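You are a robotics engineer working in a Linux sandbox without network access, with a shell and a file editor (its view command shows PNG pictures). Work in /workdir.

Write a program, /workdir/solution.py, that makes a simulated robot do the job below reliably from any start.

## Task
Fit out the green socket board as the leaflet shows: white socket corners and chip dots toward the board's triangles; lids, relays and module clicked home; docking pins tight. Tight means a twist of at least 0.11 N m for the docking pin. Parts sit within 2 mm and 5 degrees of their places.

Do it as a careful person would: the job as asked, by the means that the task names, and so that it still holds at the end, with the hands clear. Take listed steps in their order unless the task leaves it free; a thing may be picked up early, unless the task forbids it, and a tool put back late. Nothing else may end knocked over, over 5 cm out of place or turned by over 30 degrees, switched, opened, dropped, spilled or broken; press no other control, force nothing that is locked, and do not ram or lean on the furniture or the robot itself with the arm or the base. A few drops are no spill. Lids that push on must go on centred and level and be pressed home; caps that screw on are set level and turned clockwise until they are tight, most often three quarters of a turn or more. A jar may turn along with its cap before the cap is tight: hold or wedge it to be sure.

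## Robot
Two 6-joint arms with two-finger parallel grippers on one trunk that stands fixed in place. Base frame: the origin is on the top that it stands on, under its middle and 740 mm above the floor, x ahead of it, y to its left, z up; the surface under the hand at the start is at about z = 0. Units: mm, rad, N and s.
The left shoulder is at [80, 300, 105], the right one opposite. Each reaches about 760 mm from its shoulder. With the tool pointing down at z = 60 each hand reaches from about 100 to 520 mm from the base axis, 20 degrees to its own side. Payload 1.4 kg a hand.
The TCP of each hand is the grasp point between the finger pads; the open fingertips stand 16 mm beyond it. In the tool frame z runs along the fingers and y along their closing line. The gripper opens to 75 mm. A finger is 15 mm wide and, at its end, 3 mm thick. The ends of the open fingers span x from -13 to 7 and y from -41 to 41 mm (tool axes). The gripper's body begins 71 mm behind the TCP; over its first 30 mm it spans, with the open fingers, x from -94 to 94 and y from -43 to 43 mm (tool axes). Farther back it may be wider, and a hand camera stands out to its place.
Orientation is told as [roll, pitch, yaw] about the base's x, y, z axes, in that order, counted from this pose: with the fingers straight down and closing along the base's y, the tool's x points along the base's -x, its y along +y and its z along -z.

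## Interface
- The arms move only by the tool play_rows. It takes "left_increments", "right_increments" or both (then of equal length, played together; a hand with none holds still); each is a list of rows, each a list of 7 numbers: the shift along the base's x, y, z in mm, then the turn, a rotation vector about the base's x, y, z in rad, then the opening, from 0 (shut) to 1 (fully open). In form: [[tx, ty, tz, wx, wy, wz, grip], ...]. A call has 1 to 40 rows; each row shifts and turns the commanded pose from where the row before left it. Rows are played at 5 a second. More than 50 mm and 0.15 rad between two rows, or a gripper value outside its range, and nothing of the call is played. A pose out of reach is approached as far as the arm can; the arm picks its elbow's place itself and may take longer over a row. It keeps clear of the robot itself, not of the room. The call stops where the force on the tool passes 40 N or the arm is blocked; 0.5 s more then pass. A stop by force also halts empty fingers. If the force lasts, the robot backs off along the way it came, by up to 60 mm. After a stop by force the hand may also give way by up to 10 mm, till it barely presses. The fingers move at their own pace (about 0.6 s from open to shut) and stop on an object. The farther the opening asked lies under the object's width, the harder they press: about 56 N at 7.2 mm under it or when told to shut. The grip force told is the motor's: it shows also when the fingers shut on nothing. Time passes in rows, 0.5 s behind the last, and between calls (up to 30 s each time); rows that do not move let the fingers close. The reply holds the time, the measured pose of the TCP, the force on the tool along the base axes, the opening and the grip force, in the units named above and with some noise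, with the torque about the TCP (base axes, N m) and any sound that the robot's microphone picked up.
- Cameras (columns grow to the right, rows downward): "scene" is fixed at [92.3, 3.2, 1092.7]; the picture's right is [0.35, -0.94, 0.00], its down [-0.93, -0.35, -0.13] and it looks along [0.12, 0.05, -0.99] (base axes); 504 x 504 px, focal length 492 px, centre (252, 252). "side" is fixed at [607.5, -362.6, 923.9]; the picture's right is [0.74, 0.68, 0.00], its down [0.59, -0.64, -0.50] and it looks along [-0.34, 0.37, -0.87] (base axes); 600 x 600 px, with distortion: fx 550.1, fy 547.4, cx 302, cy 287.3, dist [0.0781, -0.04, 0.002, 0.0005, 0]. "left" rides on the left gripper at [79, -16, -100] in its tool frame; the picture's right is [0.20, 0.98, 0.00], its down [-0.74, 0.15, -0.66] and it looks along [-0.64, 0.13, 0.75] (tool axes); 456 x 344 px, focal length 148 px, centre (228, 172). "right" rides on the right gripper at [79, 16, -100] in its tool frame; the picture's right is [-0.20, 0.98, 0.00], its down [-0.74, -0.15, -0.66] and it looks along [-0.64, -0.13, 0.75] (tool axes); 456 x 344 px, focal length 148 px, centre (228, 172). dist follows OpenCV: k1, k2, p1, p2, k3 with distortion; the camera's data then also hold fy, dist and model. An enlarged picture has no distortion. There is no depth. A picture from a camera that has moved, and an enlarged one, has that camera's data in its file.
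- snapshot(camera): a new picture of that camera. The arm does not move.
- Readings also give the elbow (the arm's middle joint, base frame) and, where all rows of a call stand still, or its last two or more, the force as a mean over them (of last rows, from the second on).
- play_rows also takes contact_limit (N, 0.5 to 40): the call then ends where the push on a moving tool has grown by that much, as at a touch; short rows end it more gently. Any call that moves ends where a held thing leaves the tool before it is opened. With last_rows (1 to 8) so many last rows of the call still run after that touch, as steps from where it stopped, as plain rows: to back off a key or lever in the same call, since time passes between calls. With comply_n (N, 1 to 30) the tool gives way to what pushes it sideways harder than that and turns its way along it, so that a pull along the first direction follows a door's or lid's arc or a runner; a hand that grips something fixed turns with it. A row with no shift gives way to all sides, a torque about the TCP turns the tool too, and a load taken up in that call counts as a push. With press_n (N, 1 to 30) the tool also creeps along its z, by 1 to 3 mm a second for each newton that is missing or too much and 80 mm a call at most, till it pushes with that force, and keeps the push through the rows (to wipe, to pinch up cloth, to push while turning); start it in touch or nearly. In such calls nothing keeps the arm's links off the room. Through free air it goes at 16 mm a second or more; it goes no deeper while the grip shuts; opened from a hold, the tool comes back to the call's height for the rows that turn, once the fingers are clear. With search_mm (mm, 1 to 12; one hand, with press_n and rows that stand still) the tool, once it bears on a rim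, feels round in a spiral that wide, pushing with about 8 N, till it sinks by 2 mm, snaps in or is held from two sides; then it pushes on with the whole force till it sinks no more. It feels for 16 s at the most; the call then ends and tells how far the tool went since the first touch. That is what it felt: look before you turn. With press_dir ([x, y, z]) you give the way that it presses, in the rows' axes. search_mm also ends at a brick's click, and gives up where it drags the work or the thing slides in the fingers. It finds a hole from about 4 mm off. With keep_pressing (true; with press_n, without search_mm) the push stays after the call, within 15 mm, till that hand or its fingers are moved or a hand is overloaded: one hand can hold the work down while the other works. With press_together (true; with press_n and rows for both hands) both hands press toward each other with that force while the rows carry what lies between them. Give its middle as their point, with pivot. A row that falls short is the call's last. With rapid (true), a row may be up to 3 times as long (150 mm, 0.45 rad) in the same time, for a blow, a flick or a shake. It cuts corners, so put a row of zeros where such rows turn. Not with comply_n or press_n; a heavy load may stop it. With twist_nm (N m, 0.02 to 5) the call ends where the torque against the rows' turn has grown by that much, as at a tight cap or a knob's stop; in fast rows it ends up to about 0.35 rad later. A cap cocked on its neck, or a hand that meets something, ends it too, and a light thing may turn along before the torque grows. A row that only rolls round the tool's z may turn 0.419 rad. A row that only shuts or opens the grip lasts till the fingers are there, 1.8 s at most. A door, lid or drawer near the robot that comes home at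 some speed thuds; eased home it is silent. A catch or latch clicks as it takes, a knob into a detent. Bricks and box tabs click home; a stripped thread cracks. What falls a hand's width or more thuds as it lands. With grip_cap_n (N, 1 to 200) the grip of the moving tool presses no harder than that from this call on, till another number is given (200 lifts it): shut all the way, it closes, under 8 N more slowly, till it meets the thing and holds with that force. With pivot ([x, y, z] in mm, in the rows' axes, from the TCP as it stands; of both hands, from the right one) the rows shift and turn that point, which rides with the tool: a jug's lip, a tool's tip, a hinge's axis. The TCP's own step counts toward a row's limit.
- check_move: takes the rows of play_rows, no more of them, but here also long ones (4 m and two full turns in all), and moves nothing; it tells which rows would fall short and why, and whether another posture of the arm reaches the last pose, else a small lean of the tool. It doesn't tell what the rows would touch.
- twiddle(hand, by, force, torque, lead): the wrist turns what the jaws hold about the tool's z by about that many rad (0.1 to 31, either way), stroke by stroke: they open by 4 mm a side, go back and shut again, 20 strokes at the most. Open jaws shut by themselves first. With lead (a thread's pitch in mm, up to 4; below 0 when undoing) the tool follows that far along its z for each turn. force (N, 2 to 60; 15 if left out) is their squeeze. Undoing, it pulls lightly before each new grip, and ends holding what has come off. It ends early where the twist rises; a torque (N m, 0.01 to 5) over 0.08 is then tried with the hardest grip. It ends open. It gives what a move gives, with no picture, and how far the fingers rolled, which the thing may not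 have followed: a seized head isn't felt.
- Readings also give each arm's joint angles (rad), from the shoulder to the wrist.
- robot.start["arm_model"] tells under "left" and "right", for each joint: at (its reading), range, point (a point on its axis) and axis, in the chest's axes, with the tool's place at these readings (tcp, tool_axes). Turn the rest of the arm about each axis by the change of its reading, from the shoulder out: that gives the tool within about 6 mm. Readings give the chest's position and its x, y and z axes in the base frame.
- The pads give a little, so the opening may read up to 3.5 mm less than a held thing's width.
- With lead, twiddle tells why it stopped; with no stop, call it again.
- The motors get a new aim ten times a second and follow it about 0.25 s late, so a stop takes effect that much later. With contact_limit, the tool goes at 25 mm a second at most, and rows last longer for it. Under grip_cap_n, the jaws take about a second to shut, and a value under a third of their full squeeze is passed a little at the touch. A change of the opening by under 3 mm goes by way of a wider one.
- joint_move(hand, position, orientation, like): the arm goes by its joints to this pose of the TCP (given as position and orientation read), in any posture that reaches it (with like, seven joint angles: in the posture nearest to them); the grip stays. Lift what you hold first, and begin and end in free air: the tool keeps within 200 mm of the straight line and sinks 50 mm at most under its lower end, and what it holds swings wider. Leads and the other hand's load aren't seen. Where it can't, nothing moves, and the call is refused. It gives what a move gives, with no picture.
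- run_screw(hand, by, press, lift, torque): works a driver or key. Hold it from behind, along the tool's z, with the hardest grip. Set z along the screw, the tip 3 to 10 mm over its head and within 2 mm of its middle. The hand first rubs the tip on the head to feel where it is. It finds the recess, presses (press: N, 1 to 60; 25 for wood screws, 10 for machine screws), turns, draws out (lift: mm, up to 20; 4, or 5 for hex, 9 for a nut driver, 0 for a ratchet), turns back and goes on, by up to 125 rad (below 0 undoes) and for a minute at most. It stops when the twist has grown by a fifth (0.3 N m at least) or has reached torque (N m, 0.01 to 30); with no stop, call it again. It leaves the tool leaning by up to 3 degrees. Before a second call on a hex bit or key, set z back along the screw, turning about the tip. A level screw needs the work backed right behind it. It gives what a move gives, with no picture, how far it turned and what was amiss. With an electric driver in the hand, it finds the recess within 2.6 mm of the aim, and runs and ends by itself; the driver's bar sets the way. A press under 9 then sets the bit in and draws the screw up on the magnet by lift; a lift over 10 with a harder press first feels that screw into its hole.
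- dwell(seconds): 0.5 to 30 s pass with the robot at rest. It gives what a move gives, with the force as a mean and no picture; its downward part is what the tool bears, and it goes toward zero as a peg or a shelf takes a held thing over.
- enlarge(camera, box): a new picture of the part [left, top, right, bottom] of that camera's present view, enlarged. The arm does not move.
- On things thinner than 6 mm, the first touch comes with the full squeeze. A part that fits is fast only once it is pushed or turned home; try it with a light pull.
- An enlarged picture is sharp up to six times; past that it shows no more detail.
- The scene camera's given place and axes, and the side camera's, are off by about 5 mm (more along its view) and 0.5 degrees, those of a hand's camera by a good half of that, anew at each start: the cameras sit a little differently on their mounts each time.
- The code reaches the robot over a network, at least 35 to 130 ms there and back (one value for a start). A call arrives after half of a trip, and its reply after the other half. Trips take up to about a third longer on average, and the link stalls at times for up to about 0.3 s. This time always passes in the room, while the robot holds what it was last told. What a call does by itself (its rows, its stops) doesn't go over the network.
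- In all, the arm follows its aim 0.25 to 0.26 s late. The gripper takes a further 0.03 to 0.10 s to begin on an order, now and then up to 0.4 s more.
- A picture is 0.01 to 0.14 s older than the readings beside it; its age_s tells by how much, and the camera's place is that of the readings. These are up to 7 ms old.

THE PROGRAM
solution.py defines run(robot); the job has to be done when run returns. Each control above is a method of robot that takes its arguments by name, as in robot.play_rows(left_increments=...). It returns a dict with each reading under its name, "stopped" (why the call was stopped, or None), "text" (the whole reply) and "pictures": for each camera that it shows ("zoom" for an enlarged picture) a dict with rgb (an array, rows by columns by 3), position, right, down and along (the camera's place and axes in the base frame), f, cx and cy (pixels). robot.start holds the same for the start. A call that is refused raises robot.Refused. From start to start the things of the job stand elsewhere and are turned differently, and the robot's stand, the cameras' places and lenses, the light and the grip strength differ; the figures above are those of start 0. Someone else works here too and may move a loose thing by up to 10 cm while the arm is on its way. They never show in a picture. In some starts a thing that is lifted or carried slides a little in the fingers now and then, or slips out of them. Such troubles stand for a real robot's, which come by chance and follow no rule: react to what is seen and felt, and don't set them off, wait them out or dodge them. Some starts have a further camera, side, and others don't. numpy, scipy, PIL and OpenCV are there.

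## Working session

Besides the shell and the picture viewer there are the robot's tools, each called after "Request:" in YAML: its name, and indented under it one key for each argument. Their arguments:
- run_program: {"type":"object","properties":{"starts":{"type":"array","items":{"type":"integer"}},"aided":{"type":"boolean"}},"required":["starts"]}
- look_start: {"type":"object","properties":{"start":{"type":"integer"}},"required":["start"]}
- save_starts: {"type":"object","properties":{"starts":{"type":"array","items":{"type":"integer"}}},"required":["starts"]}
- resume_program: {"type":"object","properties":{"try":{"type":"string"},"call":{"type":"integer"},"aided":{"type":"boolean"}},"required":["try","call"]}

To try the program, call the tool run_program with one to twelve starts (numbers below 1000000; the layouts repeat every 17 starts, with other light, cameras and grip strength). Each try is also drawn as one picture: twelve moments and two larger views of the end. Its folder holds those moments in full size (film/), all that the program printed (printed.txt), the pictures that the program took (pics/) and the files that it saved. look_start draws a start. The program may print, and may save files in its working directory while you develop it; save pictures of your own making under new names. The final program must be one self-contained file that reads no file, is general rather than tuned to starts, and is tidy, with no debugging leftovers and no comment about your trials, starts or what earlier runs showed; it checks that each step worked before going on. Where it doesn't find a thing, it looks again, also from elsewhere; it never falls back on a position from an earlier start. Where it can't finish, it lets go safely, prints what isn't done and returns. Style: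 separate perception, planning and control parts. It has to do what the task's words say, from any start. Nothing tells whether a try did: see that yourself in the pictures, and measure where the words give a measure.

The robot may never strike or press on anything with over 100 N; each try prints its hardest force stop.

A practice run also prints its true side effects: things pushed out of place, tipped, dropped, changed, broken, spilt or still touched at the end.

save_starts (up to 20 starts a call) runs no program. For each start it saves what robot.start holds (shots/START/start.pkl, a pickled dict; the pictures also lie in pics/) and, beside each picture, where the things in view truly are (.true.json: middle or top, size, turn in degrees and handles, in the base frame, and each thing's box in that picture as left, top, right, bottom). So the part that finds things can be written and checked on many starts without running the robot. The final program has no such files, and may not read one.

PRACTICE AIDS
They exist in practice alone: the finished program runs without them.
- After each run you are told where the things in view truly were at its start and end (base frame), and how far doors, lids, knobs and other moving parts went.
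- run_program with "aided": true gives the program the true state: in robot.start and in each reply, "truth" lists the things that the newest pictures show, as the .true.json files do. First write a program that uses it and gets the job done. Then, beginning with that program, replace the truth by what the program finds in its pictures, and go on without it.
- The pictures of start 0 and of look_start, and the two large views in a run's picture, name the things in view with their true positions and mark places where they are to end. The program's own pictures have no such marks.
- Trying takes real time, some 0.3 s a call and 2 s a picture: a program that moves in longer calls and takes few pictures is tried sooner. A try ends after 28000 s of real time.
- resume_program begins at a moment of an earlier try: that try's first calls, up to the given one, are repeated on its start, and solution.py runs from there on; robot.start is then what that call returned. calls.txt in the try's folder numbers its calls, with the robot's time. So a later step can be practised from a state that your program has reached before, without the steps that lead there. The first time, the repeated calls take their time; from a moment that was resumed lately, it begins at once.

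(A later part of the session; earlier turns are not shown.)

```bash
cd /workdir && cat src/30_fit.py src/35_models.py src/38_bench.py
```

```text
# ======================================================================
# Perception: fitting a shape's edges to pictures
# ======================================================================

def spread(shift, spin, axes=np.eye(3)):
    """Covariance of a small motion, from its deviations along and about the given axes."""
    result = np.zeros((6, 6))
    result[:3, :3] = axes @ np.diag(np.broadcast_to(shift, 3) ** 2.0) @ axes.T
    result[3:, 3:] = axes @ np.diag(np.broadcast_to(spin, 3) ** 2.0) @ axes.T
    return result


def nudged(frame, twist):
    """The pose shifted, and turned about its own origin, along the axes that it is given in."""
    return pose(frame[:3, 3] + twist[:3], rotation(twist[3:]) @ frame[:3, :3])


@dataclass
class Fit:
    pose: np.ndarray
    covariance: np.ndarray
    support: float      # share of the expected edge length that the pictures confirm
    length: float       # expected edge length, in pixels

    @property
    def evidence(self):
        """What speaks for this fit against others in the same picture."""
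        return (self.support - 0.35) * self.length


class Outline:
    """The edges that a shape at some pose should show in one view."""

    def __init__(self, view, camera, shape, place, screens):
        self.view, self.camera = view, camera
        index = shape.visible(transform(inverse(place), camera[:3, 3]))
        points = transform(place, shape.points[index])
        local = transform(inverse(camera), points)
        keep = view.contains(view.project(local), 3) & (local[:, 2] > 10)
        for other, frame, grow in screens:
            back = inverse(frame)
            keep[keep] = ~other.hides(transform(back, camera[:3, 3]), transform(back, points[keep]), grow)
        self.index = index = index[keep]
        self.points, self.tangents, self.light = shape.points[index], shape.tangents[index], shape.light[index]
        self.lengths = shape.lengths[index]
        self.update(place)

    def update(self, place):
        local = inverse(self.camera) @ place
        points = transform(local, self.points)
        self.pixels = self.view.project(points)
        along = (self.view.project(points + 0.1 * self.tangents @ local[:3, :3].T) - self.pixels) * 10
        self.weights = np.minimum(np.linalg.norm(along, axis=1) * self.lengths, 8.0)
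        self.normals = unit(along)[:, ::-1] * [1, -1]
        light = self.view.project(points + 0.1 * self.light @ local[:3, :3].T) - self.pixels
        self.tone = np.sign((light * self.normals).sum(1)) * self.light.any(1)
        scaled = self.normals * self.view.focal / points[:, 2:]
        push = np.column_stack([scaled, -(scaled * points[:, :2]).sum(1) / points[:, 2]]) @ self.camera[:3, :3].T
        self.jacobian = np.column_stack([push, np.cross(self.points @ place[:3, :3].T, push)])

    def profiles(self, reach):
        """Edge strength, from 0 to 1, at whole pixels across each sample; it counts at its peaks alone."""
        steps = np.arange(-reach - 2, reach + 3)
        line = self.pixels[:, None] + steps[None, :, None] * self.normals[:, None]
        along = self.normals[:, None, ::-1] * [1, -1]
        colour = sum(cv2.remap(self.view.smooth, (line + k * along).astype(np.float32), None, cv2.INTER_LINEAR,
                               borderMode=cv2.BORDER_REPLICATE) for k in (-1.2, 0, 1.2)) / 3
        slope = (colour[:, 2:] - colour[:, :-2]) / 2
        size = np.sqrt((slope * slope).sum(2))
        size = np.where(slope.sum(2) * self.tone[:, None] < 0, 0, size)
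        before, here, after = size[:, :-2], size[:, 1:-1], size[:, 2:]
        peak = (here > before) & (here >= after)
        where = steps[2:-2] + np.where(peak, 0.5 * (before - after) / np.minimum(before - 2 * here + after, -1e-6), 0)
        strength = here * here / (here * here + self.view.faint ** 2)
        return np.where(peak, strength * (0.6 + 0.4 * here / (here + 4 * self.view.faint)), 0), where


def fit_shape(shape, guess, covariance, sights, screens=(), start=None, widths=(4, 2.5, 1.5, 1.0)):
    """Refine a pose from edges. `sights` pairs views with their cameras' poses; `screens` may hide edges."""
    place = guess if start is None else start
    prior = np.linalg.inv(covariance)
    information, support, length = prior, 0.0, 0.0
    for width in widths:
        outlines = [Outline(view, camera, shape, place, screens) for view, camera in sights]
        outlines = [outline for outline in outlines if len(outline.index) > 8]
        if not outlines:
            return Fit(guess, covariance, 0.0, 0.0)
        strength, where = (np.concatenate(a) for a in zip(*[o.profiles(int(3 * width)) for o in outlines]))
        jacobian = np.concatenate([outline.jacobian for outline in outlines])
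        weights = np.concatenate([outline.weights for outline in outlines])
        length = weights.sum()
        trust = weights / (0.3 * width * width * max(15.0, math.sqrt(length)))
        offset, step = np.concatenate(difference(guess, place)), np.zeros(6)
        for _ in range(6):
            miss = where - (jacobian @ step)[:, None]
            match = strength * np.exp(-0.5 * (miss / width) ** 2)
            best = match.argmax(1)[:, None]
            match, miss = (np.take_along_axis(a, best, 1)[:, 0] for a in (match, miss))
            weighted = jacobian * (trust * match)[:, None]
            information = prior + weighted.T @ jacobian
            step += np.linalg.solve(information, weighted.T @ miss - prior @ (offset + step))
        place, support = nudged(place, step), (match @ weights) / length
    return Fit(place, np.linalg.inv(information), support, length)


def slide_shape(shape, place, view, camera, reach, screens=(), count=1):
    """Poses, best first, to which the shape can be slid across the picture by up to `reach` mm to meet edges."""
    outline = Outline(view, camera, shape, place, screens)
    if len(outline.index) < 9:
        return []
    middle = transform(inverse(camera), transform(place, outline.points.mean(0)))
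    pixel = middle[2] / view.focal[0]
    radius = min(int(reach / pixel / 2) + 1, view.BORDER - 2)
    angle = np.arctan2(outline.normals[:, 1], outline.normals[:, 0]) + (outline.tone < 0) * math.pi
    sector = np.round(angle / (math.pi / 8)).astype(int)
    layer = np.where(outline.tone == 0, 16 + sector % 8, sector % 16)
    column, row = np.round((outline.pixels - 0.5) / 2).astype(int).T + view.BORDER - radius
    total = np.zeros((2 * radius + 1,) * 2, np.float32)
    stride = max(1, len(layer) // 500)
    for k, v, u, weight in zip(layer[::stride], row[::stride], column[::stride], outline.weights[::stride]):
        total += np.float32(weight) * view.edge_fields[k][v:v + 2 * radius + 1, u:u + 2 * radius + 1]
    total /= 255 * outline.weights[::stride].sum()
    peaks = np.argwhere(total == ndimage.maximum_filter(total, 5))
    peaks = peaks[np.argsort(-total[tuple(peaks.T)])[:count]]
    return [(float(total[v, u]), shifted(place, camera[:3, :2] @ [u - radius, v - radius] * 2 * pixel)) for v, u in peaks]


def search_shape(shape, guess, covariance, view, camera, reach, screens=(), yaws=(0,), tries=2):
    """The best fit within `reach` mm of a guess, tried at these turns about the vertical."""
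    starts = [found for yaw in yaws for found in
              slide_shape(shape, nudged(guess, np.array([0, 0, 0, 0, 0, yaw])), view, camera, reach, screens, tries)]
    starts.sort(key=lambda found: -found[0])
    fits = [fit_shape(shape, guess, covariance, [(view, camera)], screens, place, (6, 4, 2.5, 1.5, 1.0)) for _, place in starts[:tries]]
    return max(fits, key=lambda fit: fit.support, default=Fit(guess, covariance, 0.0, 0.0))


# ======================================================================
# The things of the job. A part's frame lies under its middle, with z up as it is mounted.
# The board's frame lies on the table under its middle, with y toward the row of relays.
# ======================================================================

CORNERS = [(1, 1), (-1, 1), (-1, -1), (1, -1)]
SIDES = [(1, 0), (0, 1), (-1, 0), (0, -1)]
UP, DOWN, X_UP, Y_UP = (0, 0, 1), (0, 0, -1), (1, 0, 0), (0, 1, 0)
PCB_TOP, BUSH_TOP, BASE_TOP, SLOT_TOP, TRAY_TOP, PEDESTAL_TOP = 17.2, 23.7, 26.1, 26.9, 10.8, 21.0
SITES = [(-42, -22), (42, -22)]
BUSHES = [(-103, -22), (103, -22)]
RELAY_BASES = [(-68, 48), (-35, 48), (35, 48), (68, 48)]
MODULE_SLOT = (0, 48)
PIN_ENTRY = 6.3     # how high over its seat a docking pin stands when its thread starts
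PEDESTALS = [(-36, -60), (36, -60)]


def board_shape():
    solids = [block("steel", 231, 150, 0, 14.2, radius=8.2), block("green", 179.8, 149.8, 14.2, PCB_TOP),
              block("black", 27.7, 11.6, PCB_TOP, SLOT_TOP, *MODULE_SLOT)]
    marks = [mark(rectangle(18.8, 2.1, *MODULE_SLOT), SLOT_TOP, -1)]
    for x, y in SITES:
        triangle = np.array([(-37.3, -26.9), (-26.9, -37.3), (-26.9, -26.9)]) + (x, y)
        marks += [mark(rectangle(50.8, 50.8, x, y), PCB_TOP, 1), mark(rectangle(49.1, 49.1, x, y), PCB_TOP, -1),
                  mark(triangle, PCB_TOP, 1)]
        marks += [mark(circle(1.8, x + 3.6 * k, -65.1 - 1.25 * (-1) ** (k + 9), 8), PCB_TOP, 1) for k in range(-9, 10)]
        solids += [lathe("steel", [(3.8, PCB_TOP), (3.8, 23.1), (2.3, 24.1)], x + k, y - k) for k in (-18.5, 18.5)]
    for x, y in RELAY_BASES:
        solids.append(block("white", 24, 19.85, PCB_TOP, BASE_TOP, x, y))
        marks += [mark(rectangle(3.85, 1.85, x + 5.5 * a, y + 4 * b), BASE_TOP, -1) for a, b in CORNERS]
    for x, y in BUSHES:
        solids.append(lathe("brass", [(20, 14), (20, BUSH_TOP)], x, y))
        marks.append(mark(circle(8, x, y), BUSH_TOP, 0))
    solids += [lathe("steel", [(5.2, PCB_TOP), (5.2, 18.8)], x, y) for x in (-85, 85) for y in (-69, 0, 69)]
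    return Shape(solids, marks, 1.5)


def tray_shape():
    marks = [mark(rectangle(16.2, 11.4, x, 68), TRAY_TOP, -1) for x in (-57, -19, 19, 57)]
    marks += [mark(rectangle(19.2, 2.4, 0, 4), TRAY_TOP, -1)] + [mark(circle(5.2, x, 4), TRAY_TOP, -1) for x in (-50, 50)]
    return Shape([block("cream", 152, 190, 0, TRAY_TOP, radius=6.5, bevel=0.5)], marks, 2.0)


def socket_shape():
    posts = [block("white" if (a, b) == (-1, -1) else "brown", *size, 11.8, 16.5, a * x, b * y)
             for a, b in CORNERS for size, x, y in (((12.5, 7.6), 17.55, 20), ((7.6, 12.5), 20, 17.55))]
    return Shape([block("brown", 48, 48, 0, 12, radius=2.4), *posts], [mark(rectangle(30.85, 30.85), 12, -1)])


def chip_shape():
    return Shape([block("green", 31, 31, 0, 1.2), block("black", 30.9, 30.9, 1.2, 4.4, radius=0.9)],
                 [mark(circle(7.05, -10.25, -10.25), 4.4, 1)])


def lid_shape():
    legs = [block("black", 2 if a else 17.6, 2 if b else 17.6, 0, 10, 26.1 * a, 26.1 * b) for a, b in SIDES]
    screws = [mark(circle(4.4, 21.1 * a, 21.1 * b, 12), 18.2, 0) for a, b in CORNERS]
    return Shape([block("blue", 54.9, 54.9, 10, 18, radius=4.8), *legs], [mark(rectangle(26.7, 26.7), 18, 0), *screws])


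def sink_shape():
    row = np.linspace(-14.38, 14.38, 6)
    return Shape([block("steel", 25.5, 25.5, 0, 9.5), block("steel", 32.1, 32.1, 9.5, 12.6),
                  *[block("steel", 3.34, 3.34, 12.6, 26.6, x, y) for x in row for y in row]])


def pin_shape():
    return Shape([lathe("steel", [(5, 0), (5, 8)]), lathe("steel", [(19.65, 8), (19.65, 24)]),
                  lathe("steel", [(10, 24), (10, 43.5), (7.3, 49.3), (2.9, 52)])])


def relay_shape(paint):
    blades = [block("steel", 3, 1.15, -0.2, 7, 5.55 * a, 4.05 * b) for a, b in CORNERS]
    return Shape([block(paint, 22.15, 16.1, 7, 31.2, radius=1.6, bevel=0.3), *blades])


def module_shape():
    return Shape([block("red", 26.3, 12.25, 8, 30.1, radius=2.65, bevel=0.6), block("brass", 18.25, 1.05, -0.1, 8)])


def octagon(diameter, bottom, top, x=0.0, y=0.0):
    return prism("", circle(diameter * 1.04, x, y, 8), bottom, top)


def box(width, depth, bottom, top, x=0.0, y=0.0):
    return block("", width, depth, bottom, top, x, y)


@dataclass(frozen=True)
class Faces:
    """Two opposite faces that the fingers can hold: the sides, across one axis, of a box round the part's z."""
    axis: int
    size: tuple
    bottom: float
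    cost: float = 0.0

    @property
    def centre(self):
        return EZ * (self.bottom + self.size[2] / 2)


@dataclass(eq=False)
class Kind:
    name: str
    paint: str              # its main colour
    count: int              # how many the job needs
    shape: Shape            # what it looks like
    hull: list              # what it takes up
    faces: list             # where it can be held
    turns: int              # in how many turns about its z it is the same
    floor: float            # how low the fingers may reach on it when it is mounted
    plug: float             # how deep it sinks into its seat
    sides: tuple = ()       # axes that can point up when it lies on a side
    key: tuple = None       # a white spot that tells its four corners apart
    drop: float = 0.0       # how high over its seat it is let go, because the fingers reach below it
    range_error: float = 0.0    # how much farther from the camera it looks between the fingers than it is

    @property
    def attitudes(self):
        """The axes of its own that can point up when it rests."""
        return [UP, *self.sides] + [DOWN] * (self is not PIN)

    @cached_property
    def points(self):
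        return np.concatenate([surface_points(solid, 8) for solid in self.hull])

    @cached_property
    def screen(self):
        return Shape(self.hull, spacing=20)

    @cached_property
    def core(self):
        return max(self.hull, key=lambda solid: np.ptp(solid.corners, axis=0).prod())

    @cached_property
    def middle(self):
        return np.array([0, 0, self.points[:, 2].max() / 2])

    @cached_property
    def radius(self):
        return np.linalg.norm(self.shape.corners - self.middle, axis=1).max()

    def resting(self, up):
        """The part's pose with this axis of its own up, over a frame on the table under its middle."""
        tip = np.eye(3) if up == UP else rotation(EX * math.pi if up == DOWN else np.cross(up, EZ) * math.pi / 2)
        return pose(-tip @ self.middle - EZ * ((self.shape.corners - self.middle) @ tip[2]).min(), tip)


def surface_points(solid, spacing):
    """Points on a solid's corners and along its edges."""
    points = [solid.corners]
    for start, end in solid.corners[solid.sides[:, :2]]:
        points.append(np.linspace(start, end, int(np.linalg.norm(end - start) / spacing) + 2)[1:-1])
    return np.concatenate(points)


def square_faces(width, bottom, top, length=None):
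    return [Faces(0, (width, length or width, top - bottom), bottom), Faces(1, (length or width, width, top - bottom), bottom)]


def relay_kind(paint):
    return Kind(f"{paint} relay", paint, 2, relay_shape(paint), [box(22, 16, 7, 31), box(14, 9, 0, 7)],
                [Faces(1, (22, 16, 24), 7), Faces(0, (22, 16, 24), 7, 0.3), Faces(2, (14, 9, 31), 0, 2.0)],
                2, 11.0, 7.3, (X_UP, Y_UP), range_error=3.2)


PIN = Kind("docking pin", "grey", 2, pin_shape(), [octagon(5, 0, 8), octagon(20, 8, 24), octagon(10, 24, 52)],
           [Faces(1, (6, 20, 16), 8), Faces(1, (4, 10, 14), 30, 0.3)], 24, 11.0, 8.0, (X_UP,))
SOCKET = Kind("socket", "brown", 2, socket_shape(),
              [box(48, 48, 0, 12)] + [box(12.8, 12.8, 12, 16.5, 17.6 * a, 17.6 * b) for a, b in CORNERS],
              square_faces(48, 0, 12), 1, 2.5, 7.0, key=(-19.5, -19.5, 16.5))
CHIP = Kind("chip", "black", 2, chip_shape(), [box(31, 31, 0, 4)], square_faces(31, 0, 4), 1, -2.0, 4.5,
            key=(-10.25, -10.25, 4.4), drop=2.8)
LID = Kind("lid", "blue", 2, lid_shape(), [box(55, 55, 10, 18), box(54.4, 18, 0, 10), box(18, 54.4, 0, 10)],
           square_faces(55, 10, 18, 44), 4, 6.0, 10.0)
SINK = Kind("heat sink", "grey", 2, sink_shape(), [box(26, 26, 0, 9.3), box(32, 32, 9.3, 27)],
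            square_faces(32, 9.3, 27), 4, 11.0, 8.5, (X_UP,))
ORANGE_RELAY, BLACK_RELAY = relay_kind("orange"), relay_kind("black")
MODULE = Kind("module", "red", 1, module_shape(), [box(26, 12, 8, 30), box(18, 2, 0, 8)],
              [Faces(1, (26, 12, 22), 8), Faces(0, (26, 12, 22), 8, 0.3), Faces(2, (18, 8, 30), 0, 2.0)],
              2, 12.0, 8.0, (Y_UP, X_UP), range_error=1.5)
LOOK_ALIKES = [(LID,), (SOCKET, ORANGE_RELAY), (MODULE,), (CHIP, BLACK_RELAY), (SINK, PIN)]
KINDS = [kind for family in LOOK_ALIKES for kind in family]

BOARD_SHAPE, TRAY_SHAPE = board_shape(), tray_shape()
SLOT_HULL = box(28, 12, PCB_TOP, SLOT_TOP, *MODULE_SLOT)
BOARD_HULL = [box(232, 152, 0, PCB_TOP), SLOT_HULL, *[box(24, 20, PCB_TOP, BASE_TOP, x, y) for x, y in RELAY_BASES],
              *[octagon(20, 14, BUSH_TOP, x, y) for x, y in BUSHES]]
TRAY_HULL = [box(152, 190, 0, TRAY_TOP), *[box(17, 17, TRAY_TOP, PEDESTAL_TOP, x, y) for x, y in PEDESTALS]]


@lru_cache(maxsize=None)
def finger_shape(opening):
    """The fingers as the hand's camera sees them, in the tool's frame."""
    levels = [(13.7, -3.3, 5.35, 0, 3.0), (-3.4, -20, 5.7, 0.05, 5.6), (-19.6, -34.2, 6.4, 1.1, 9.1), (-41.6, -58.6, 5.1, 3.4, 20.1)]
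    return Shape(finger_solids(opening, levels), spacing=1.5)


def finger_solids(opening, levels):
    """Both fingers, from levels of z, back x, front x, and the inner and outer face's distance from the pad."""
    solids = []
    for sign in (-1, 1):
        rings = [[(x, sign * (opening / 2 + y), z) for x, y in ((back, inner), (front, inner), (front, outer), (back, outer))]
                 for z, back, front, inner, outer in levels]
        solids += [Solid("black", lower, upper) for lower, upper in zip(rings, rings[1:])]
    return solids


# ======================================================================
# What is known about the bench
# ======================================================================

@dataclass(eq=False)
class Part:
    kind: Kind
    pose: np.ndarray
    doubt: float = 3.0      # how far it may be from that pose
    mounted: bool = False

    @property
    def middle(self):
        return transform(self.pose, self.kind.middle)

    @property
    def up(self):
        """The axis of its own that points up."""
        return nearest_axis(self.pose[2, :3])


@dataclass(eq=False)
class Seat:
    name: str
    kind: Kind
    place: np.ndarray       # the mounted part's pose in the board's frame
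    clicks: bool = False
    under: "Seat" = None    # the seat that has to be filled first
    part: Part = None
    finished: bool = False  # a docking pin is in its seat before it is tight

    @property
    def ready(self):
        return not self.finished and (self.under is None or self.under.finished)

    def fill(self, part, place):
        part.pose, part.doubt, part.mounted = place, 0.0, True
        self.part, self.finished = part, self.kind is not PIN

    def reopen(self):
        """Count the part in it as a loose one again."""
        self.part.mounted, self.part.doubt = False, 2.0
        self.part, self.finished = None, False


def leaflet_steps():
    """The seats, step by step as on the leaflet."""
    def stack(kind, z, under=(None, None), clicks=False):
        return [Seat(f"{kind.name} on site {number + 1}", kind, pose((*SITES[number], PCB_TOP + z)), clicks, under[number])
                for number in range(2)]

    def relays(kind, numbers):
        return [Seat(f"{kind.name} in K{k}", kind, pose((*RELAY_BASES[k - 1], BASE_TOP - kind.plug)), True) for k in numbers]

    pins = [Seat(f"{side} docking pin", PIN, pose((*bush, BUSH_TOP - PIN.plug))) for side, bush in zip(("left", "right"), BUSHES)]
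    sockets = stack(SOCKET, 0)
    chips = stack(CHIP, 12, sockets)
    lids = stack(LID, 6.7, chips, True)
    module = Seat("module in the ID slot", MODULE, pose((*MODULE_SLOT, SLOT_TOP - MODULE.plug)), True)
    return [pins, sockets, chips, lids, stack(SINK, 15.7, lids), relays(ORANGE_RELAY, (1, 3)), relays(BLACK_RELAY, (2, 4)), [module]]


@dataclass
class Bench:
    board: np.ndarray = None
    tray: np.ndarray = None
    parts: list = field(default_factory=list)       # on the table or on the board, not in a hand
    fixtures: list = field(default_factory=list)    # bodies that stay where they are
    strangers: list = field(default_factory=list)   # bodies over things that are no part of the job
    phantoms: list = field(default_factory=list)    # parts that seemed to be there from afar, but not from near by

    def carriers(self):
        """The bodies of the board and of the tray."""
        return [(solid, self.board, 0.0) for solid in BOARD_HULL] + [(solid, self.tray, 0.5) for solid in TRAY_HULL if self.tray is not None]

    def move_board(self, board):
        for part in self.parts:
            if part.mounted:
                part.pose = board @ inverse(self.board) @ part.pose
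        self.board = board

    def pedestals(self):
        """The poses of chips on the tray."""
        return [self.tray @ pose((x, y, PEDESTAL_TOP)) for x, y in PEDESTALS if self.tray is not None]

    def bodies(self, without=(), strangers=True):
        parts = [(solid, part.pose, part.doubt) for part in self.parts if part not in without for solid in part.kind.hull]
        return self.fixtures + self.carriers() + parts + (self.strangers if strangers else [])

    def has_room_for(self, part):
        """Whether nothing that is known speaks against a part at this place."""
        return (part.middle[2] > self.floor(part.middle) - 3
                and all(np.linalg.norm(other.middle - part.middle) > 12 for other in self.parts)
                and all(np.linalg.norm(other.middle - part.middle) > 5 for other in self.phantoms if other.kind is part.kind))

    def missing(self, kind):
        return kind.count - sum(part.kind is kind for part in self.parts)

    def loose(self, kind):
        return [part for part in self.parts if part.kind is kind and not part.mounted]

    def floor(self, point, slant=(0, 0), rise=0.0):
        """The height of what a thing would rest on at this point of the table.

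        Seen along a slant, the thing's middle, `rise` over its foot, moves off the point by `slant` for each mm of height.
        """
        bodies = self.carriers() + [(solid, part.pose, 0.0) for part in self.parts if part.mounted for solid in part.kind.hull]
        tops = [0.0]
        for solid, frame, _ in bodies:
            top = transform(frame, solid.corners)[:, 2].max()
            if solid.depth(transform(inverse(frame), [*(point[:2] + np.multiply(slant, top + rise)), top - 0.5])) > 0:
                tops.append(top)
        return max(tops)

    def screens(self, without=()):
        """The parts, as screens for fits."""
        return [(part.kind.screen, part.pose, 0.5) for part in self.parts if part not in without]


def robot_bodies(models):
    """The robot's own stand: the middle column, and each arm's foot."""
    middle = pose([*np.mean([model.foot[:2] - model.base for model in models], 0), 0])
    bodies = [(octagon(105, 0, 130), middle, 4.0), (octagon(60, 0, 700), middle @ turn(EY, -10 * DEG), 4.0)]
    for model in models:
        bodies += [(box(74, 204, 0, 6), pose(model.foot), 2.0), (octagon(80, 0, 140), pose(model.foot), 4.0)]
    return bodies


def leaflet_body(start, end):
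    """A sheet that leans back from a line on the table, which runs from right to left."""
    half = np.linalg.norm(end - start) / 2
    rings = [at_height(rectangle(300 - lean, 2 * half, 150 + lean / 2), z) for lean, z in ((0, 0), (145, 265))]
    along = end - start
    return Solid("", *rings), flat_pose(*(start + end) / 2, 0, math.atan2(-along[0], along[1])), 3.0
```

```bash
cd /workdir && cat src/40_arm_model.py src/45_table.py src/47_parts.py
```

```text
# ======================================================================
# Perception: where a hand and its camera truly are
# ======================================================================

PAD = np.array([0.0, 0.0, 8.0])


def tool_reading(readings, side):
    axes = Rotation.from_euler("xyz", readings[f"{side}_orientation"]).as_matrix() @ TOOL_DOWN
    return pose(readings[f"{side}_position"], axes)


class ArmModel:
    """An arm as its motors read it (`nominal`) and as it truly stands (`actual`), with its camera's mount."""

    DOUBT = np.array([2.5 * DEG] * 6 + [3.0] * 3 + [0.3 * DEG] * 3 + [8.0, 8.0, 3.0] + [0.6 * DEG] * 2)

    def __init__(self, start, side):
        chest = pose(start["chest position"], Rotation.from_matrix(np.array(start["chest axes"]).T).as_matrix())
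        self.side = side
        self.nominal, self.actual = (Kinematics(start["arm_model"][side], chest) for _ in range(2))
        self.base = self.nominal.base
        self.wide = View(start["pictures"][side])
        self.given_mount = inverse(self.nominal.tool) @ self.wide.frame
        self.board_sights = []
        self.finger_sight = None
        self.set_errors(np.zeros(len(self.DOUBT)))

    def set_errors(self, errors):
        """Six joint offsets, the camera's shift and turn on its mount, and the shift and tilt of the arm's foot."""
        self.errors = errors
        self.actual.at = self.nominal.at - errors[:6]
        self.mount = nudged(self.given_mount, errors[6:12])
        foot = pose([*self.base, 0])
        self.foot = np.append(self.base + errors[12:14], 0)
        self.actual.stand = nudged(foot, np.append(errors[12:], 0)) @ inverse(foot)

    def calibrate(self):
        """Set the errors so that all sightings agree with where the fingers and the board are."""
        def residuals(errors):
            self.set_errors(errors)
            terms = [errors / self.DOUBT]
            if self.finger_sight is not None:
                terms.append((transform(inverse(self.mount), PAD) - self.finger_sight) / 0.4)
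            for joints, seen, place in self.board_sights:
                shift, spin = difference(self.actual.chain(joints)[0] @ self.mount @ seen, place)
                terms += [shift / 0.5, spin / (0.1 * DEG)]
            return np.concatenate(terms)

        self.set_errors(least_squares(residuals, self.errors, x_scale=self.DOUBT, loss="soft_l1", f_scale=2.5, ftol=1e-5).x)


# ======================================================================
# Perception: the table as a whole
# ======================================================================

def stitched(tiles):
    """One view from rows of enlarged pictures, each of which has its own exposure."""
    rows = [[tile["rgb"] + np.float32(1) for tile in row] for row in tiles]
    for above, row in zip([None] + rows, rows):
        if above is not None:
            row[0] *= np.median(above[0][-1].sum(1) / row[0][0].sum(1))
        for left, tile in zip(row, row[1:]):
            tile *= np.median(left[:, -1].sum(1) / tile[:, 0].sum(1))
    whole = np.vstack([np.hstack(row) for row in rows])
    return View({**tiles[0][0], "rgb": np.clip(whole * 105 / np.median(whole), 1, 255)})


def morph(mask, operation, size):
    return cv2.morphologyEx(mask.astype(np.uint8), operation, np.ones((size, size), np.uint8)) > 0


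TINTS = {"grey": (0.0, -0.04), "brown": (0.39, -0.62), "orange": (0.65, -0.92), "red": (1.15, -0.08),
         "blue": (-0.55, 0.57), "green": (-0.62, -0.28)}     # logarithms of red and of blue over green
GLEAMING_BROWN = (0.33, -0.3)


def tint_of(logarithms):
    return logarithms[..., [0, 2]] - logarithms[..., 1:2]


def sort_tints(tint):
    """Where each paint is the nearest one. Brown and orange are not told apart, nor black and grey."""
    nearest = np.argmin([np.linalg.norm(tint - np.float32(known), axis=-1) for known in TINTS.values()], 0)
    paints = {name: nearest == number for number, name in enumerate(TINTS)}
    gleaming = np.linalg.norm(tint - np.float32(GLEAMING_BROWN), axis=-1) < 0.16
    paints["brown"] = paints["orange"] = paints["brown"] | paints["orange"] | gleaming
    return {**paints, "black": paints["grey"]}


def within_reach(x, y):
    return (x > 10) & (np.abs(y) < 520) & (np.hypot(x - 60, np.abs(y) - 280) < 600)


class TableMap:
    """A picture laid onto a level plane just over the table, with its points sorted by colour."""

    LOW, HIGH, LEVEL, PIXEL = np.array([-20.0, -620.0]), np.array([700.0, 620.0]), 12.0, 1.25

    def __init__(self, view, camera, screens):
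        self.view, self.camera, self.screens = view, camera, screens
        x, y = np.meshgrid(*[np.arange(low, high, self.PIXEL) for low, high in zip(self.LOW, self.HIGH)], indexing="ij")
        pixels = view.project(transform(inverse(camera), np.dstack([x, y, np.full_like(x, self.LEVEL)])))
        colours = cv2.remap(cv2.GaussianBlur(view.rgb, (0, 0), 1.0), pixels.astype(np.float32), None, cv2.INTER_LINEAR)
        self.seen = view.contains(pixels, 2)
        self.seen &= ~self.cover(screens)
        self.within_reach = within_reach(x, y)
        self.logarithms = logarithms = np.log(colours + np.float32(4))
        tint, light = tint_of(logarithms), logarithms.max(2)
        self.paints = {name: self.seen & paint for name, paint in sort_tints(tint).items()}
        bluish = self.paints["grey"] & (tint[..., 1] - tint[..., 0] > 0.16)
        mat = bluish if bluish.sum() > 0.1 * self.seen.sum() else self.seen
        self.light = light - np.median(light[mat]) if mat.any() else light
        self.paints["black"] = self.paints["grey"] & (self.light < -0.8)
        self.things = self.seen & (np.linalg.norm(tint - np.median(tint[mat], 0), axis=2) > 0.1) | self.paints["black"]
        self.paints["grey"] &= self.things

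    def cells(self, points):
        """The rows and columns at which points in space show."""
        eye = self.camera[:3, 3]
        stretch = (eye[2] - self.LEVEL) / np.maximum(eye[2] - points[:, 2:], 0.05 * eye[2])
        return (eye[:2] + (points[:, :2] - eye[:2]) * stretch - self.LOW) / self.PIXEL

    def point(self, cell, z):
        """The point at some height that shows at a row and column."""
        eye = self.camera[:3, 3]
        return eye + (np.append(self.LOW + np.asarray(cell) * self.PIXEL, self.LEVEL) - eye) * (eye[2] - z) / (eye[2] - self.LEVEL)

    def cover(self, bodies, grow=0.0):
        """Where the bodies show."""
        mask = np.zeros(self.seen.shape, np.uint8)
        for body, frame, extra in bodies:
            for solid in getattr(body, "solids", [body]):
                outline = cv2.convexHull(np.round(self.cells(transform(frame, solid.corners))[:, ::-1]).astype(np.int32))
                cv2.fillConvexPoly(mask, outline, 1)
                if extra + grow > 0:
                    cv2.polylines(mask, [outline], True, 1, max(1, round(2 * (extra + grow) / self.PIXEL)))
        return mask > 0

    def shows(self, points, border=0.0):
        """Which of the points show, with this much room round them."""
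        seen = morph(self.seen, cv2.MORPH_ERODE, 1 + 2 * round(border / self.PIXEL))
        return ndimage.map_coordinates(seen, self.cells(points).T, order=0)

    def changed_since(self, first):
        """Where the map differs from an earlier one of the same camera."""
        change, both = self.logarithms - first.logarithms, self.seen & first.seen
        return morph(both & (np.abs(change - np.median(change[both], 0)).max(2) > 0.3), cv2.MORPH_OPEN, 3)

    def patches(self, mask, least, most=np.inf):
        """The connected pieces of a mask with areas in this range (mm2), the largest first, as rows and columns."""
        _, labels, stats, _ = cv2.connectedComponentsWithStats(mask.astype(np.uint8))
        areas = stats[:, cv2.CC_STAT_AREA] * self.PIXEL ** 2
        return [np.argwhere(labels == label) for label in np.argsort(-areas) if label and least <= areas[label] <= most]

    def track(self, shape, place, screens):
        """The fit of a large flat thing that should lie at this pose."""
        doubt = spread([4, 4, 1], [0.1 * DEG, 0.1 * DEG, 2 * DEG])
        return fit_shape(shape, place, doubt, [(self.view, self.camera)], self.screens + screens)

    def _slab_guesses(self, cells, size):
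        """Poses of a rectangle that has a corner in a corner of a patch, and a side along one of its long sides."""
        hull = cv2.approxPolyDP(cv2.convexHull(cells.astype(np.int32)), 3, True)[:, 0]
        outline = np.array([self.point(cell, self.LEVEL) for cell in hull])
        guesses = []
        for side in sorted(np.roll(outline, -1, 0) - outline, key=lambda side: -np.linalg.norm(side))[:3]:
            for quarter, corner in itertools.product(range(4), CORNERS):
                frame = flat_pose(0, 0, 0, math.atan2(side[1], side[0]) + quarter * math.pi / 2)
                local = transform(inverse(frame), outline)[:, :2] * corner
                guess = frame @ pose([*(local.max(0) - np.array(size) / 2) * corner, 0])
                if all((gap(guess, other) > np.array([15, 4 * DEG])).any() for other in guesses):
                    guesses.append(guess)
        return guesses

    def find_slab(self, shape, size, mask, screens=()):
        """The best fit of a large flat thing, which shows in a mask with this size unless it is partly hidden; or None."""
        doubt = spread([30, 30, 6], [0.6 * DEG, 0.6 * DEG, 4 * DEG])
        fits = [search_shape(shape, guess, doubt, self.view, self.camera, 30, [*self.screens, *screens], tries=1)
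                for cells in self.patches(morph(mask, cv2.MORPH_CLOSE, 7), 5000, 45000)[:3]
                for guess in self._slab_guesses(cells, size)]
        best = max(fits, key=lambda fit: fit.evidence, default=None)
        return best if best is not None and best.support > 0.45 else None

    def find_board(self, screens=()):
        return self.find_slab(BOARD_SHAPE, (180, 150), self.paints["green"], screens)

    def find_tray(self, bench):
        pale = self.paints["grey"] & (self.light > 0) & ~self.cover([(BOARD_HULL[0], bench.board, 6.0), *bench.fixtures])
        return self.find_slab(TRAY_SHAPE, (152, 190), morph(pale, cv2.MORPH_OPEN, 5))

    def find_leaflet(self, bench):
        """The body of the leaflet that stands behind the board, or None."""
        paper = ndimage.binary_fill_holes(morph(self.things & (self.light > -0.2), cv2.MORPH_CLOSE, 3) | ~self.seen)
        paper &= self.seen & ~self.cover([(BOARD_HULL[0], bench.board, 6.0)])
        for cells in self.patches(morph(paper, cv2.MORPH_OPEN, 45), 15000):
            hull = cv2.approxPolyDP(cv2.convexHull(cells.astype(np.int32)), 3, True)[:, 0]
            corners = np.array([self.point(cell, 0) for cell in hull])
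            for start, end in zip(corners, np.roll(corners, -1, 0)):
                ends = transform(inverse(bench.board), sorted([start, end], key=lambda corner: corner[1]))
                if ends[0, 0] > 60 and ends[1, 0] < -60 and 100 < ends[:, 1].min() and ends[:, 1].max() < 260:
                    return leaflet_body(*transform(bench.board, ends)[:, :2])
        return None

    def find_strangers(self, bench):
        """Bodies over whatever stands on the table and is not known; at the table's rim they are tall."""
        bodies = []
        unknown = morph(self.things & ~self.cover(bench.bodies(), 7.0), cv2.MORPH_OPEN, 5)
        for cells in self.patches(unknown, 200):
            squares = cells // 60
            for square in np.unique(squares, axis=0):
                hull = cv2.convexHull(cells[(squares == square).all(1)].astype(np.int32))
                outline = np.array([self.point(cell, 0)[:2] for cell in cv2.approxPolyDP(hull, 2, True)[:, 0]])
                if len(outline) > 2:
                    rim = np.abs(outline[:, 1]).min() > 490 or outline[:, 0].min() > 640
                    bodies.append((prism("", outline, 0, 250 if rim else 45), np.eye(4), 2.0))
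        return bodies


# ======================================================================
# Perception: finding the parts on maps of the table
# ======================================================================

def keyed(kind, place, view, camera):
    """The pose, turned by quarters so that the part's white spot lies where the picture shows it."""
    if kind.key is None or place[2, 2] < 0:
        return place
    poses = [place @ turn(EZ, quarter * math.pi / 2) for quarter in range(4)]
    spots = at_height(circle(3, count=8), 0) + kind.key
    pixels = view.project(transform(inverse(camera), [transform(other, spots) for other in poses]))
    white = np.median(cv2.remap(view.rgb, pixels.astype(np.float32), None, cv2.INTER_LINEAR).min(2), axis=1)
    return poses[white.argmax()] if white.max() > 1.4 * np.sort(white)[-2] else place


@dataclass
class Sighting:
    kind: Kind
    fit: Fit
    score: float    # how well its edges and its colour agree with the picture, up to 1
    shown: float    # the share of it that nothing hides

    @property
    def merit(self):
        return self.score * self.shown * math.sqrt(self.fit.length)

    @property
    def convincing(self):
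        return self.score > 0.13 and self.fit.support > 0.42

    @property
    def sure(self):
        return self.score > 0.28 and self.fit.support > 0.6 and self.shown > 0.95


class PartFinder:
    """Explains the coloured patches on a map by parts that rest there."""

    def __init__(self, table, bench, first=None):
        """Parts on the board and on the tray are sought only where the map differs from a `first` one."""
        self.table, self.bench = table, bench
        self.carried = table.cover(bench.carriers(), 4.0)
        self.open = table.within_reach & ~self.carried & ~table.cover(bench.fixtures)
        if first is not None:
            self.open |= self.carried & table.changed_since(first)
        self.pedestals = table.cover([(CHIP.screen, place, 4.0) for place in bench.pedestals()])
        self.black = table.paints["black"] & ~table.cover([(SLOT_HULL, bench.board, 2.5)])
        self.explained = {}

    def screens(self, middle, without=()):
        """What may hide a part at this point."""
        eye, probes = self.table.camera[:3, 3], at_height(circle(70, *middle[:2], 8), middle[2])
        bodies = self.table.screens + [(solid, frame, -0.5) for solid, frame, _ in self.bench.bodies(without, strangers=False)]
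        return [(body, frame, grow) for body, frame, grow in bodies
                if body.hides(transform(inverse(frame), eye), transform(inverse(frame), probes), grow + 25).any()]

    def paint(self, kind):
        if kind is CHIP:
            return self.black | (self.table.paints["green"] & ~self.carried)
        return self.black if kind.paint == "black" else self.table.paints[kind.paint]

    def free(self, without=()):
        """Where the map shows no known part."""
        return self.table.seen & ~self.table.cover([(part.kind.screen, part.pose, 1.5) for part in self.bench.parts if part not in without])

    def judge(self, kind, fit, free):
        body = [(kind.screen, fit.pose, 0.0)]
        inside, paint = self.table.cover(body), self.paint(kind)
        shown = (inside & free).sum() / (inside.sum() + 1)
        around = self.table.cover(body, 7.0) & ~self.table.cover(body, 2.0) & free
        clutter = np.where(self.carried, paint & (self.open | self.pedestals), self.table.things)
        core = self.table.cover([(kind.core, fit.pose, 0.0)]) & free
        filled = paint[core].sum() / (core.sum() + 10)
        return Sighting(kind, fit, fit.support * (filled - clutter[around].sum() / (around.sum() + 20)), shown)

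    def guesses(self, kind, cell):
        """Poses in which the part could rest with its middle showing at this cell."""
        foot = self.table.point(cell, 0)
        for up in kind.attitudes:
            rest = kind.resting(up)
            height = transform(rest, kind.middle)[2]
            floor = self.bench.floor(foot, (self.table.point(cell, 1) - foot)[:2], height)
            turns = 1 if up[2] == 0 else 4 if kind.key else kind.turns
            for yaw in np.arange(0, 2 * math.pi / turns - 1e-3, 15 * DEG):
                yield up, flat_pose(*self.table.point(cell, floor + height)[:2], floor, yaw) @ rest

    def fit(self, kind, guess, screens, start=None):
        doubt = spread([10, 10, 0.3], [0.5 * DEG, 0.5 * DEG, 10 * DEG])
        return fit_shape(kind.shape, guess, doubt, [(self.table.view, self.table.camera)], screens, start, (3, 2, 1.3, 1.0))

    def explain(self, kind, cells, free):
        """The sighting of a part, resting in any way, that explains a patch best; None if there is none."""
        view, camera, middle = self.table.view, self.table.camera, cells.mean(0)
        reach = 10 + max(0, np.linalg.norm(cells - middle, axis=1).max() * self.table.PIXEL - kind.radius)
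        screens, starts = self.screens(self.table.point(middle, 10)), {}
        for up, guess in self.guesses(kind, middle):
            slid = slide_shape(kind.shape, guess, view, camera, reach, screens, 4 if kind is SINK else 1)
            starts.setdefault(up, [(1.0, guess, guess)] * (kind is PIN)).extend((match, guess, start) for match, start in slid)
        sightings = [self.judge(kind, self.fit(kind, guess, screens, start), free) for found in starts.values()
                     for _, guess, start in sorted(found, key=lambda option: -option[0])[:5 if kind is SINK else 3]]
        return max(sightings, key=lambda seen: seen.merit * (1 + 0.2 * seen.fit.pose[2, 2]), default=None)

    def sightings(self, family):
        """Convincing sightings of these look-alike kinds, for the patches that no known part explains."""
        free, found = self.free(), []
        mask = np.any([self.paint(kind) for kind in family], 0) & free & (self.open | self.pedestals & (CHIP in family))
        for cells in self.table.patches(morph(mask, cv2.MORPH_CLOSE, 5), 30 if PIN in family else 120, 7000)[:12]:
            options = []
            for kind in [CHIP] if self.pedestals[tuple(cells.T)].mean() > 0.5 else family:
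                patch = kind, len(cells), *cells[0]
                if patch not in self.explained:
                    self.explained[patch] = self.explain(kind, cells, free)
                options.append(self.explained[patch])
            found.append(max(filter(None, options), key=lambda seen: seen.merit, default=None))
        return [seen for seen in found if seen is not None and seen.convincing and seen.shown > 0.7]

    def part(self, seen):
        return Part(seen.kind, keyed(seen.kind, seen.fit.pose, self.table.view, self.table.camera), 2.0 if seen.sure else 4.0)

    def still_there(self, part):
        """Whether the part lies where it is thought to, or cannot be seen there."""
        seen = self.judge(part.kind, self.fit(part.kind, part.pose, self.screens(part.middle, [part])), self.free([part]))
        return seen.shown < 0.7 or (seen.convincing and gap(seen.fit.pose, part.pose)[0] < 7)

    def has_left(self, part):
        """Whether a mounted part's place is in view and shows neither its colour nor its edges."""
        core = self.table.cover([(part.kind.core, part.pose, 0.0)])
        shown = core & self.table.seen
        if shown.sum() < 0.7 * core.sum():
            return False
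        fit = self.fit(part.kind, part.pose, self.screens(part.middle, [part]))
        return self.paint(part.kind)[shown].mean() < 0.2 or fit.support < 0.25


def discover(finders, bench):
    """Add to the bench the parts that it lacks, the most convincing first. Returns the parts that were passed over."""
    spare = []
    for family in LOOK_ALIKES:
        options = []
        while lacking := [kind for kind in family if bench.missing(kind) > 0]:
            options = []
            for finder in finders:
                options += [(seen, part) for seen in finder.sightings(lacking) for part in [finder.part(seen)]
                            if part.kind in lacking and bench.has_room_for(part)]
                if any(seen.sure for seen, _ in options):
                    break
            if not options:
                break
            options.sort(key=lambda option: (option[0].sure, option[0].fit.support * min(option[0].score, 0.25) * option[0].shown))
            bench.parts.append(options.pop()[1])
        spare += [part for _, part in options if part.kind is PIN and bench.has_room_for(part)]
    return spare
```

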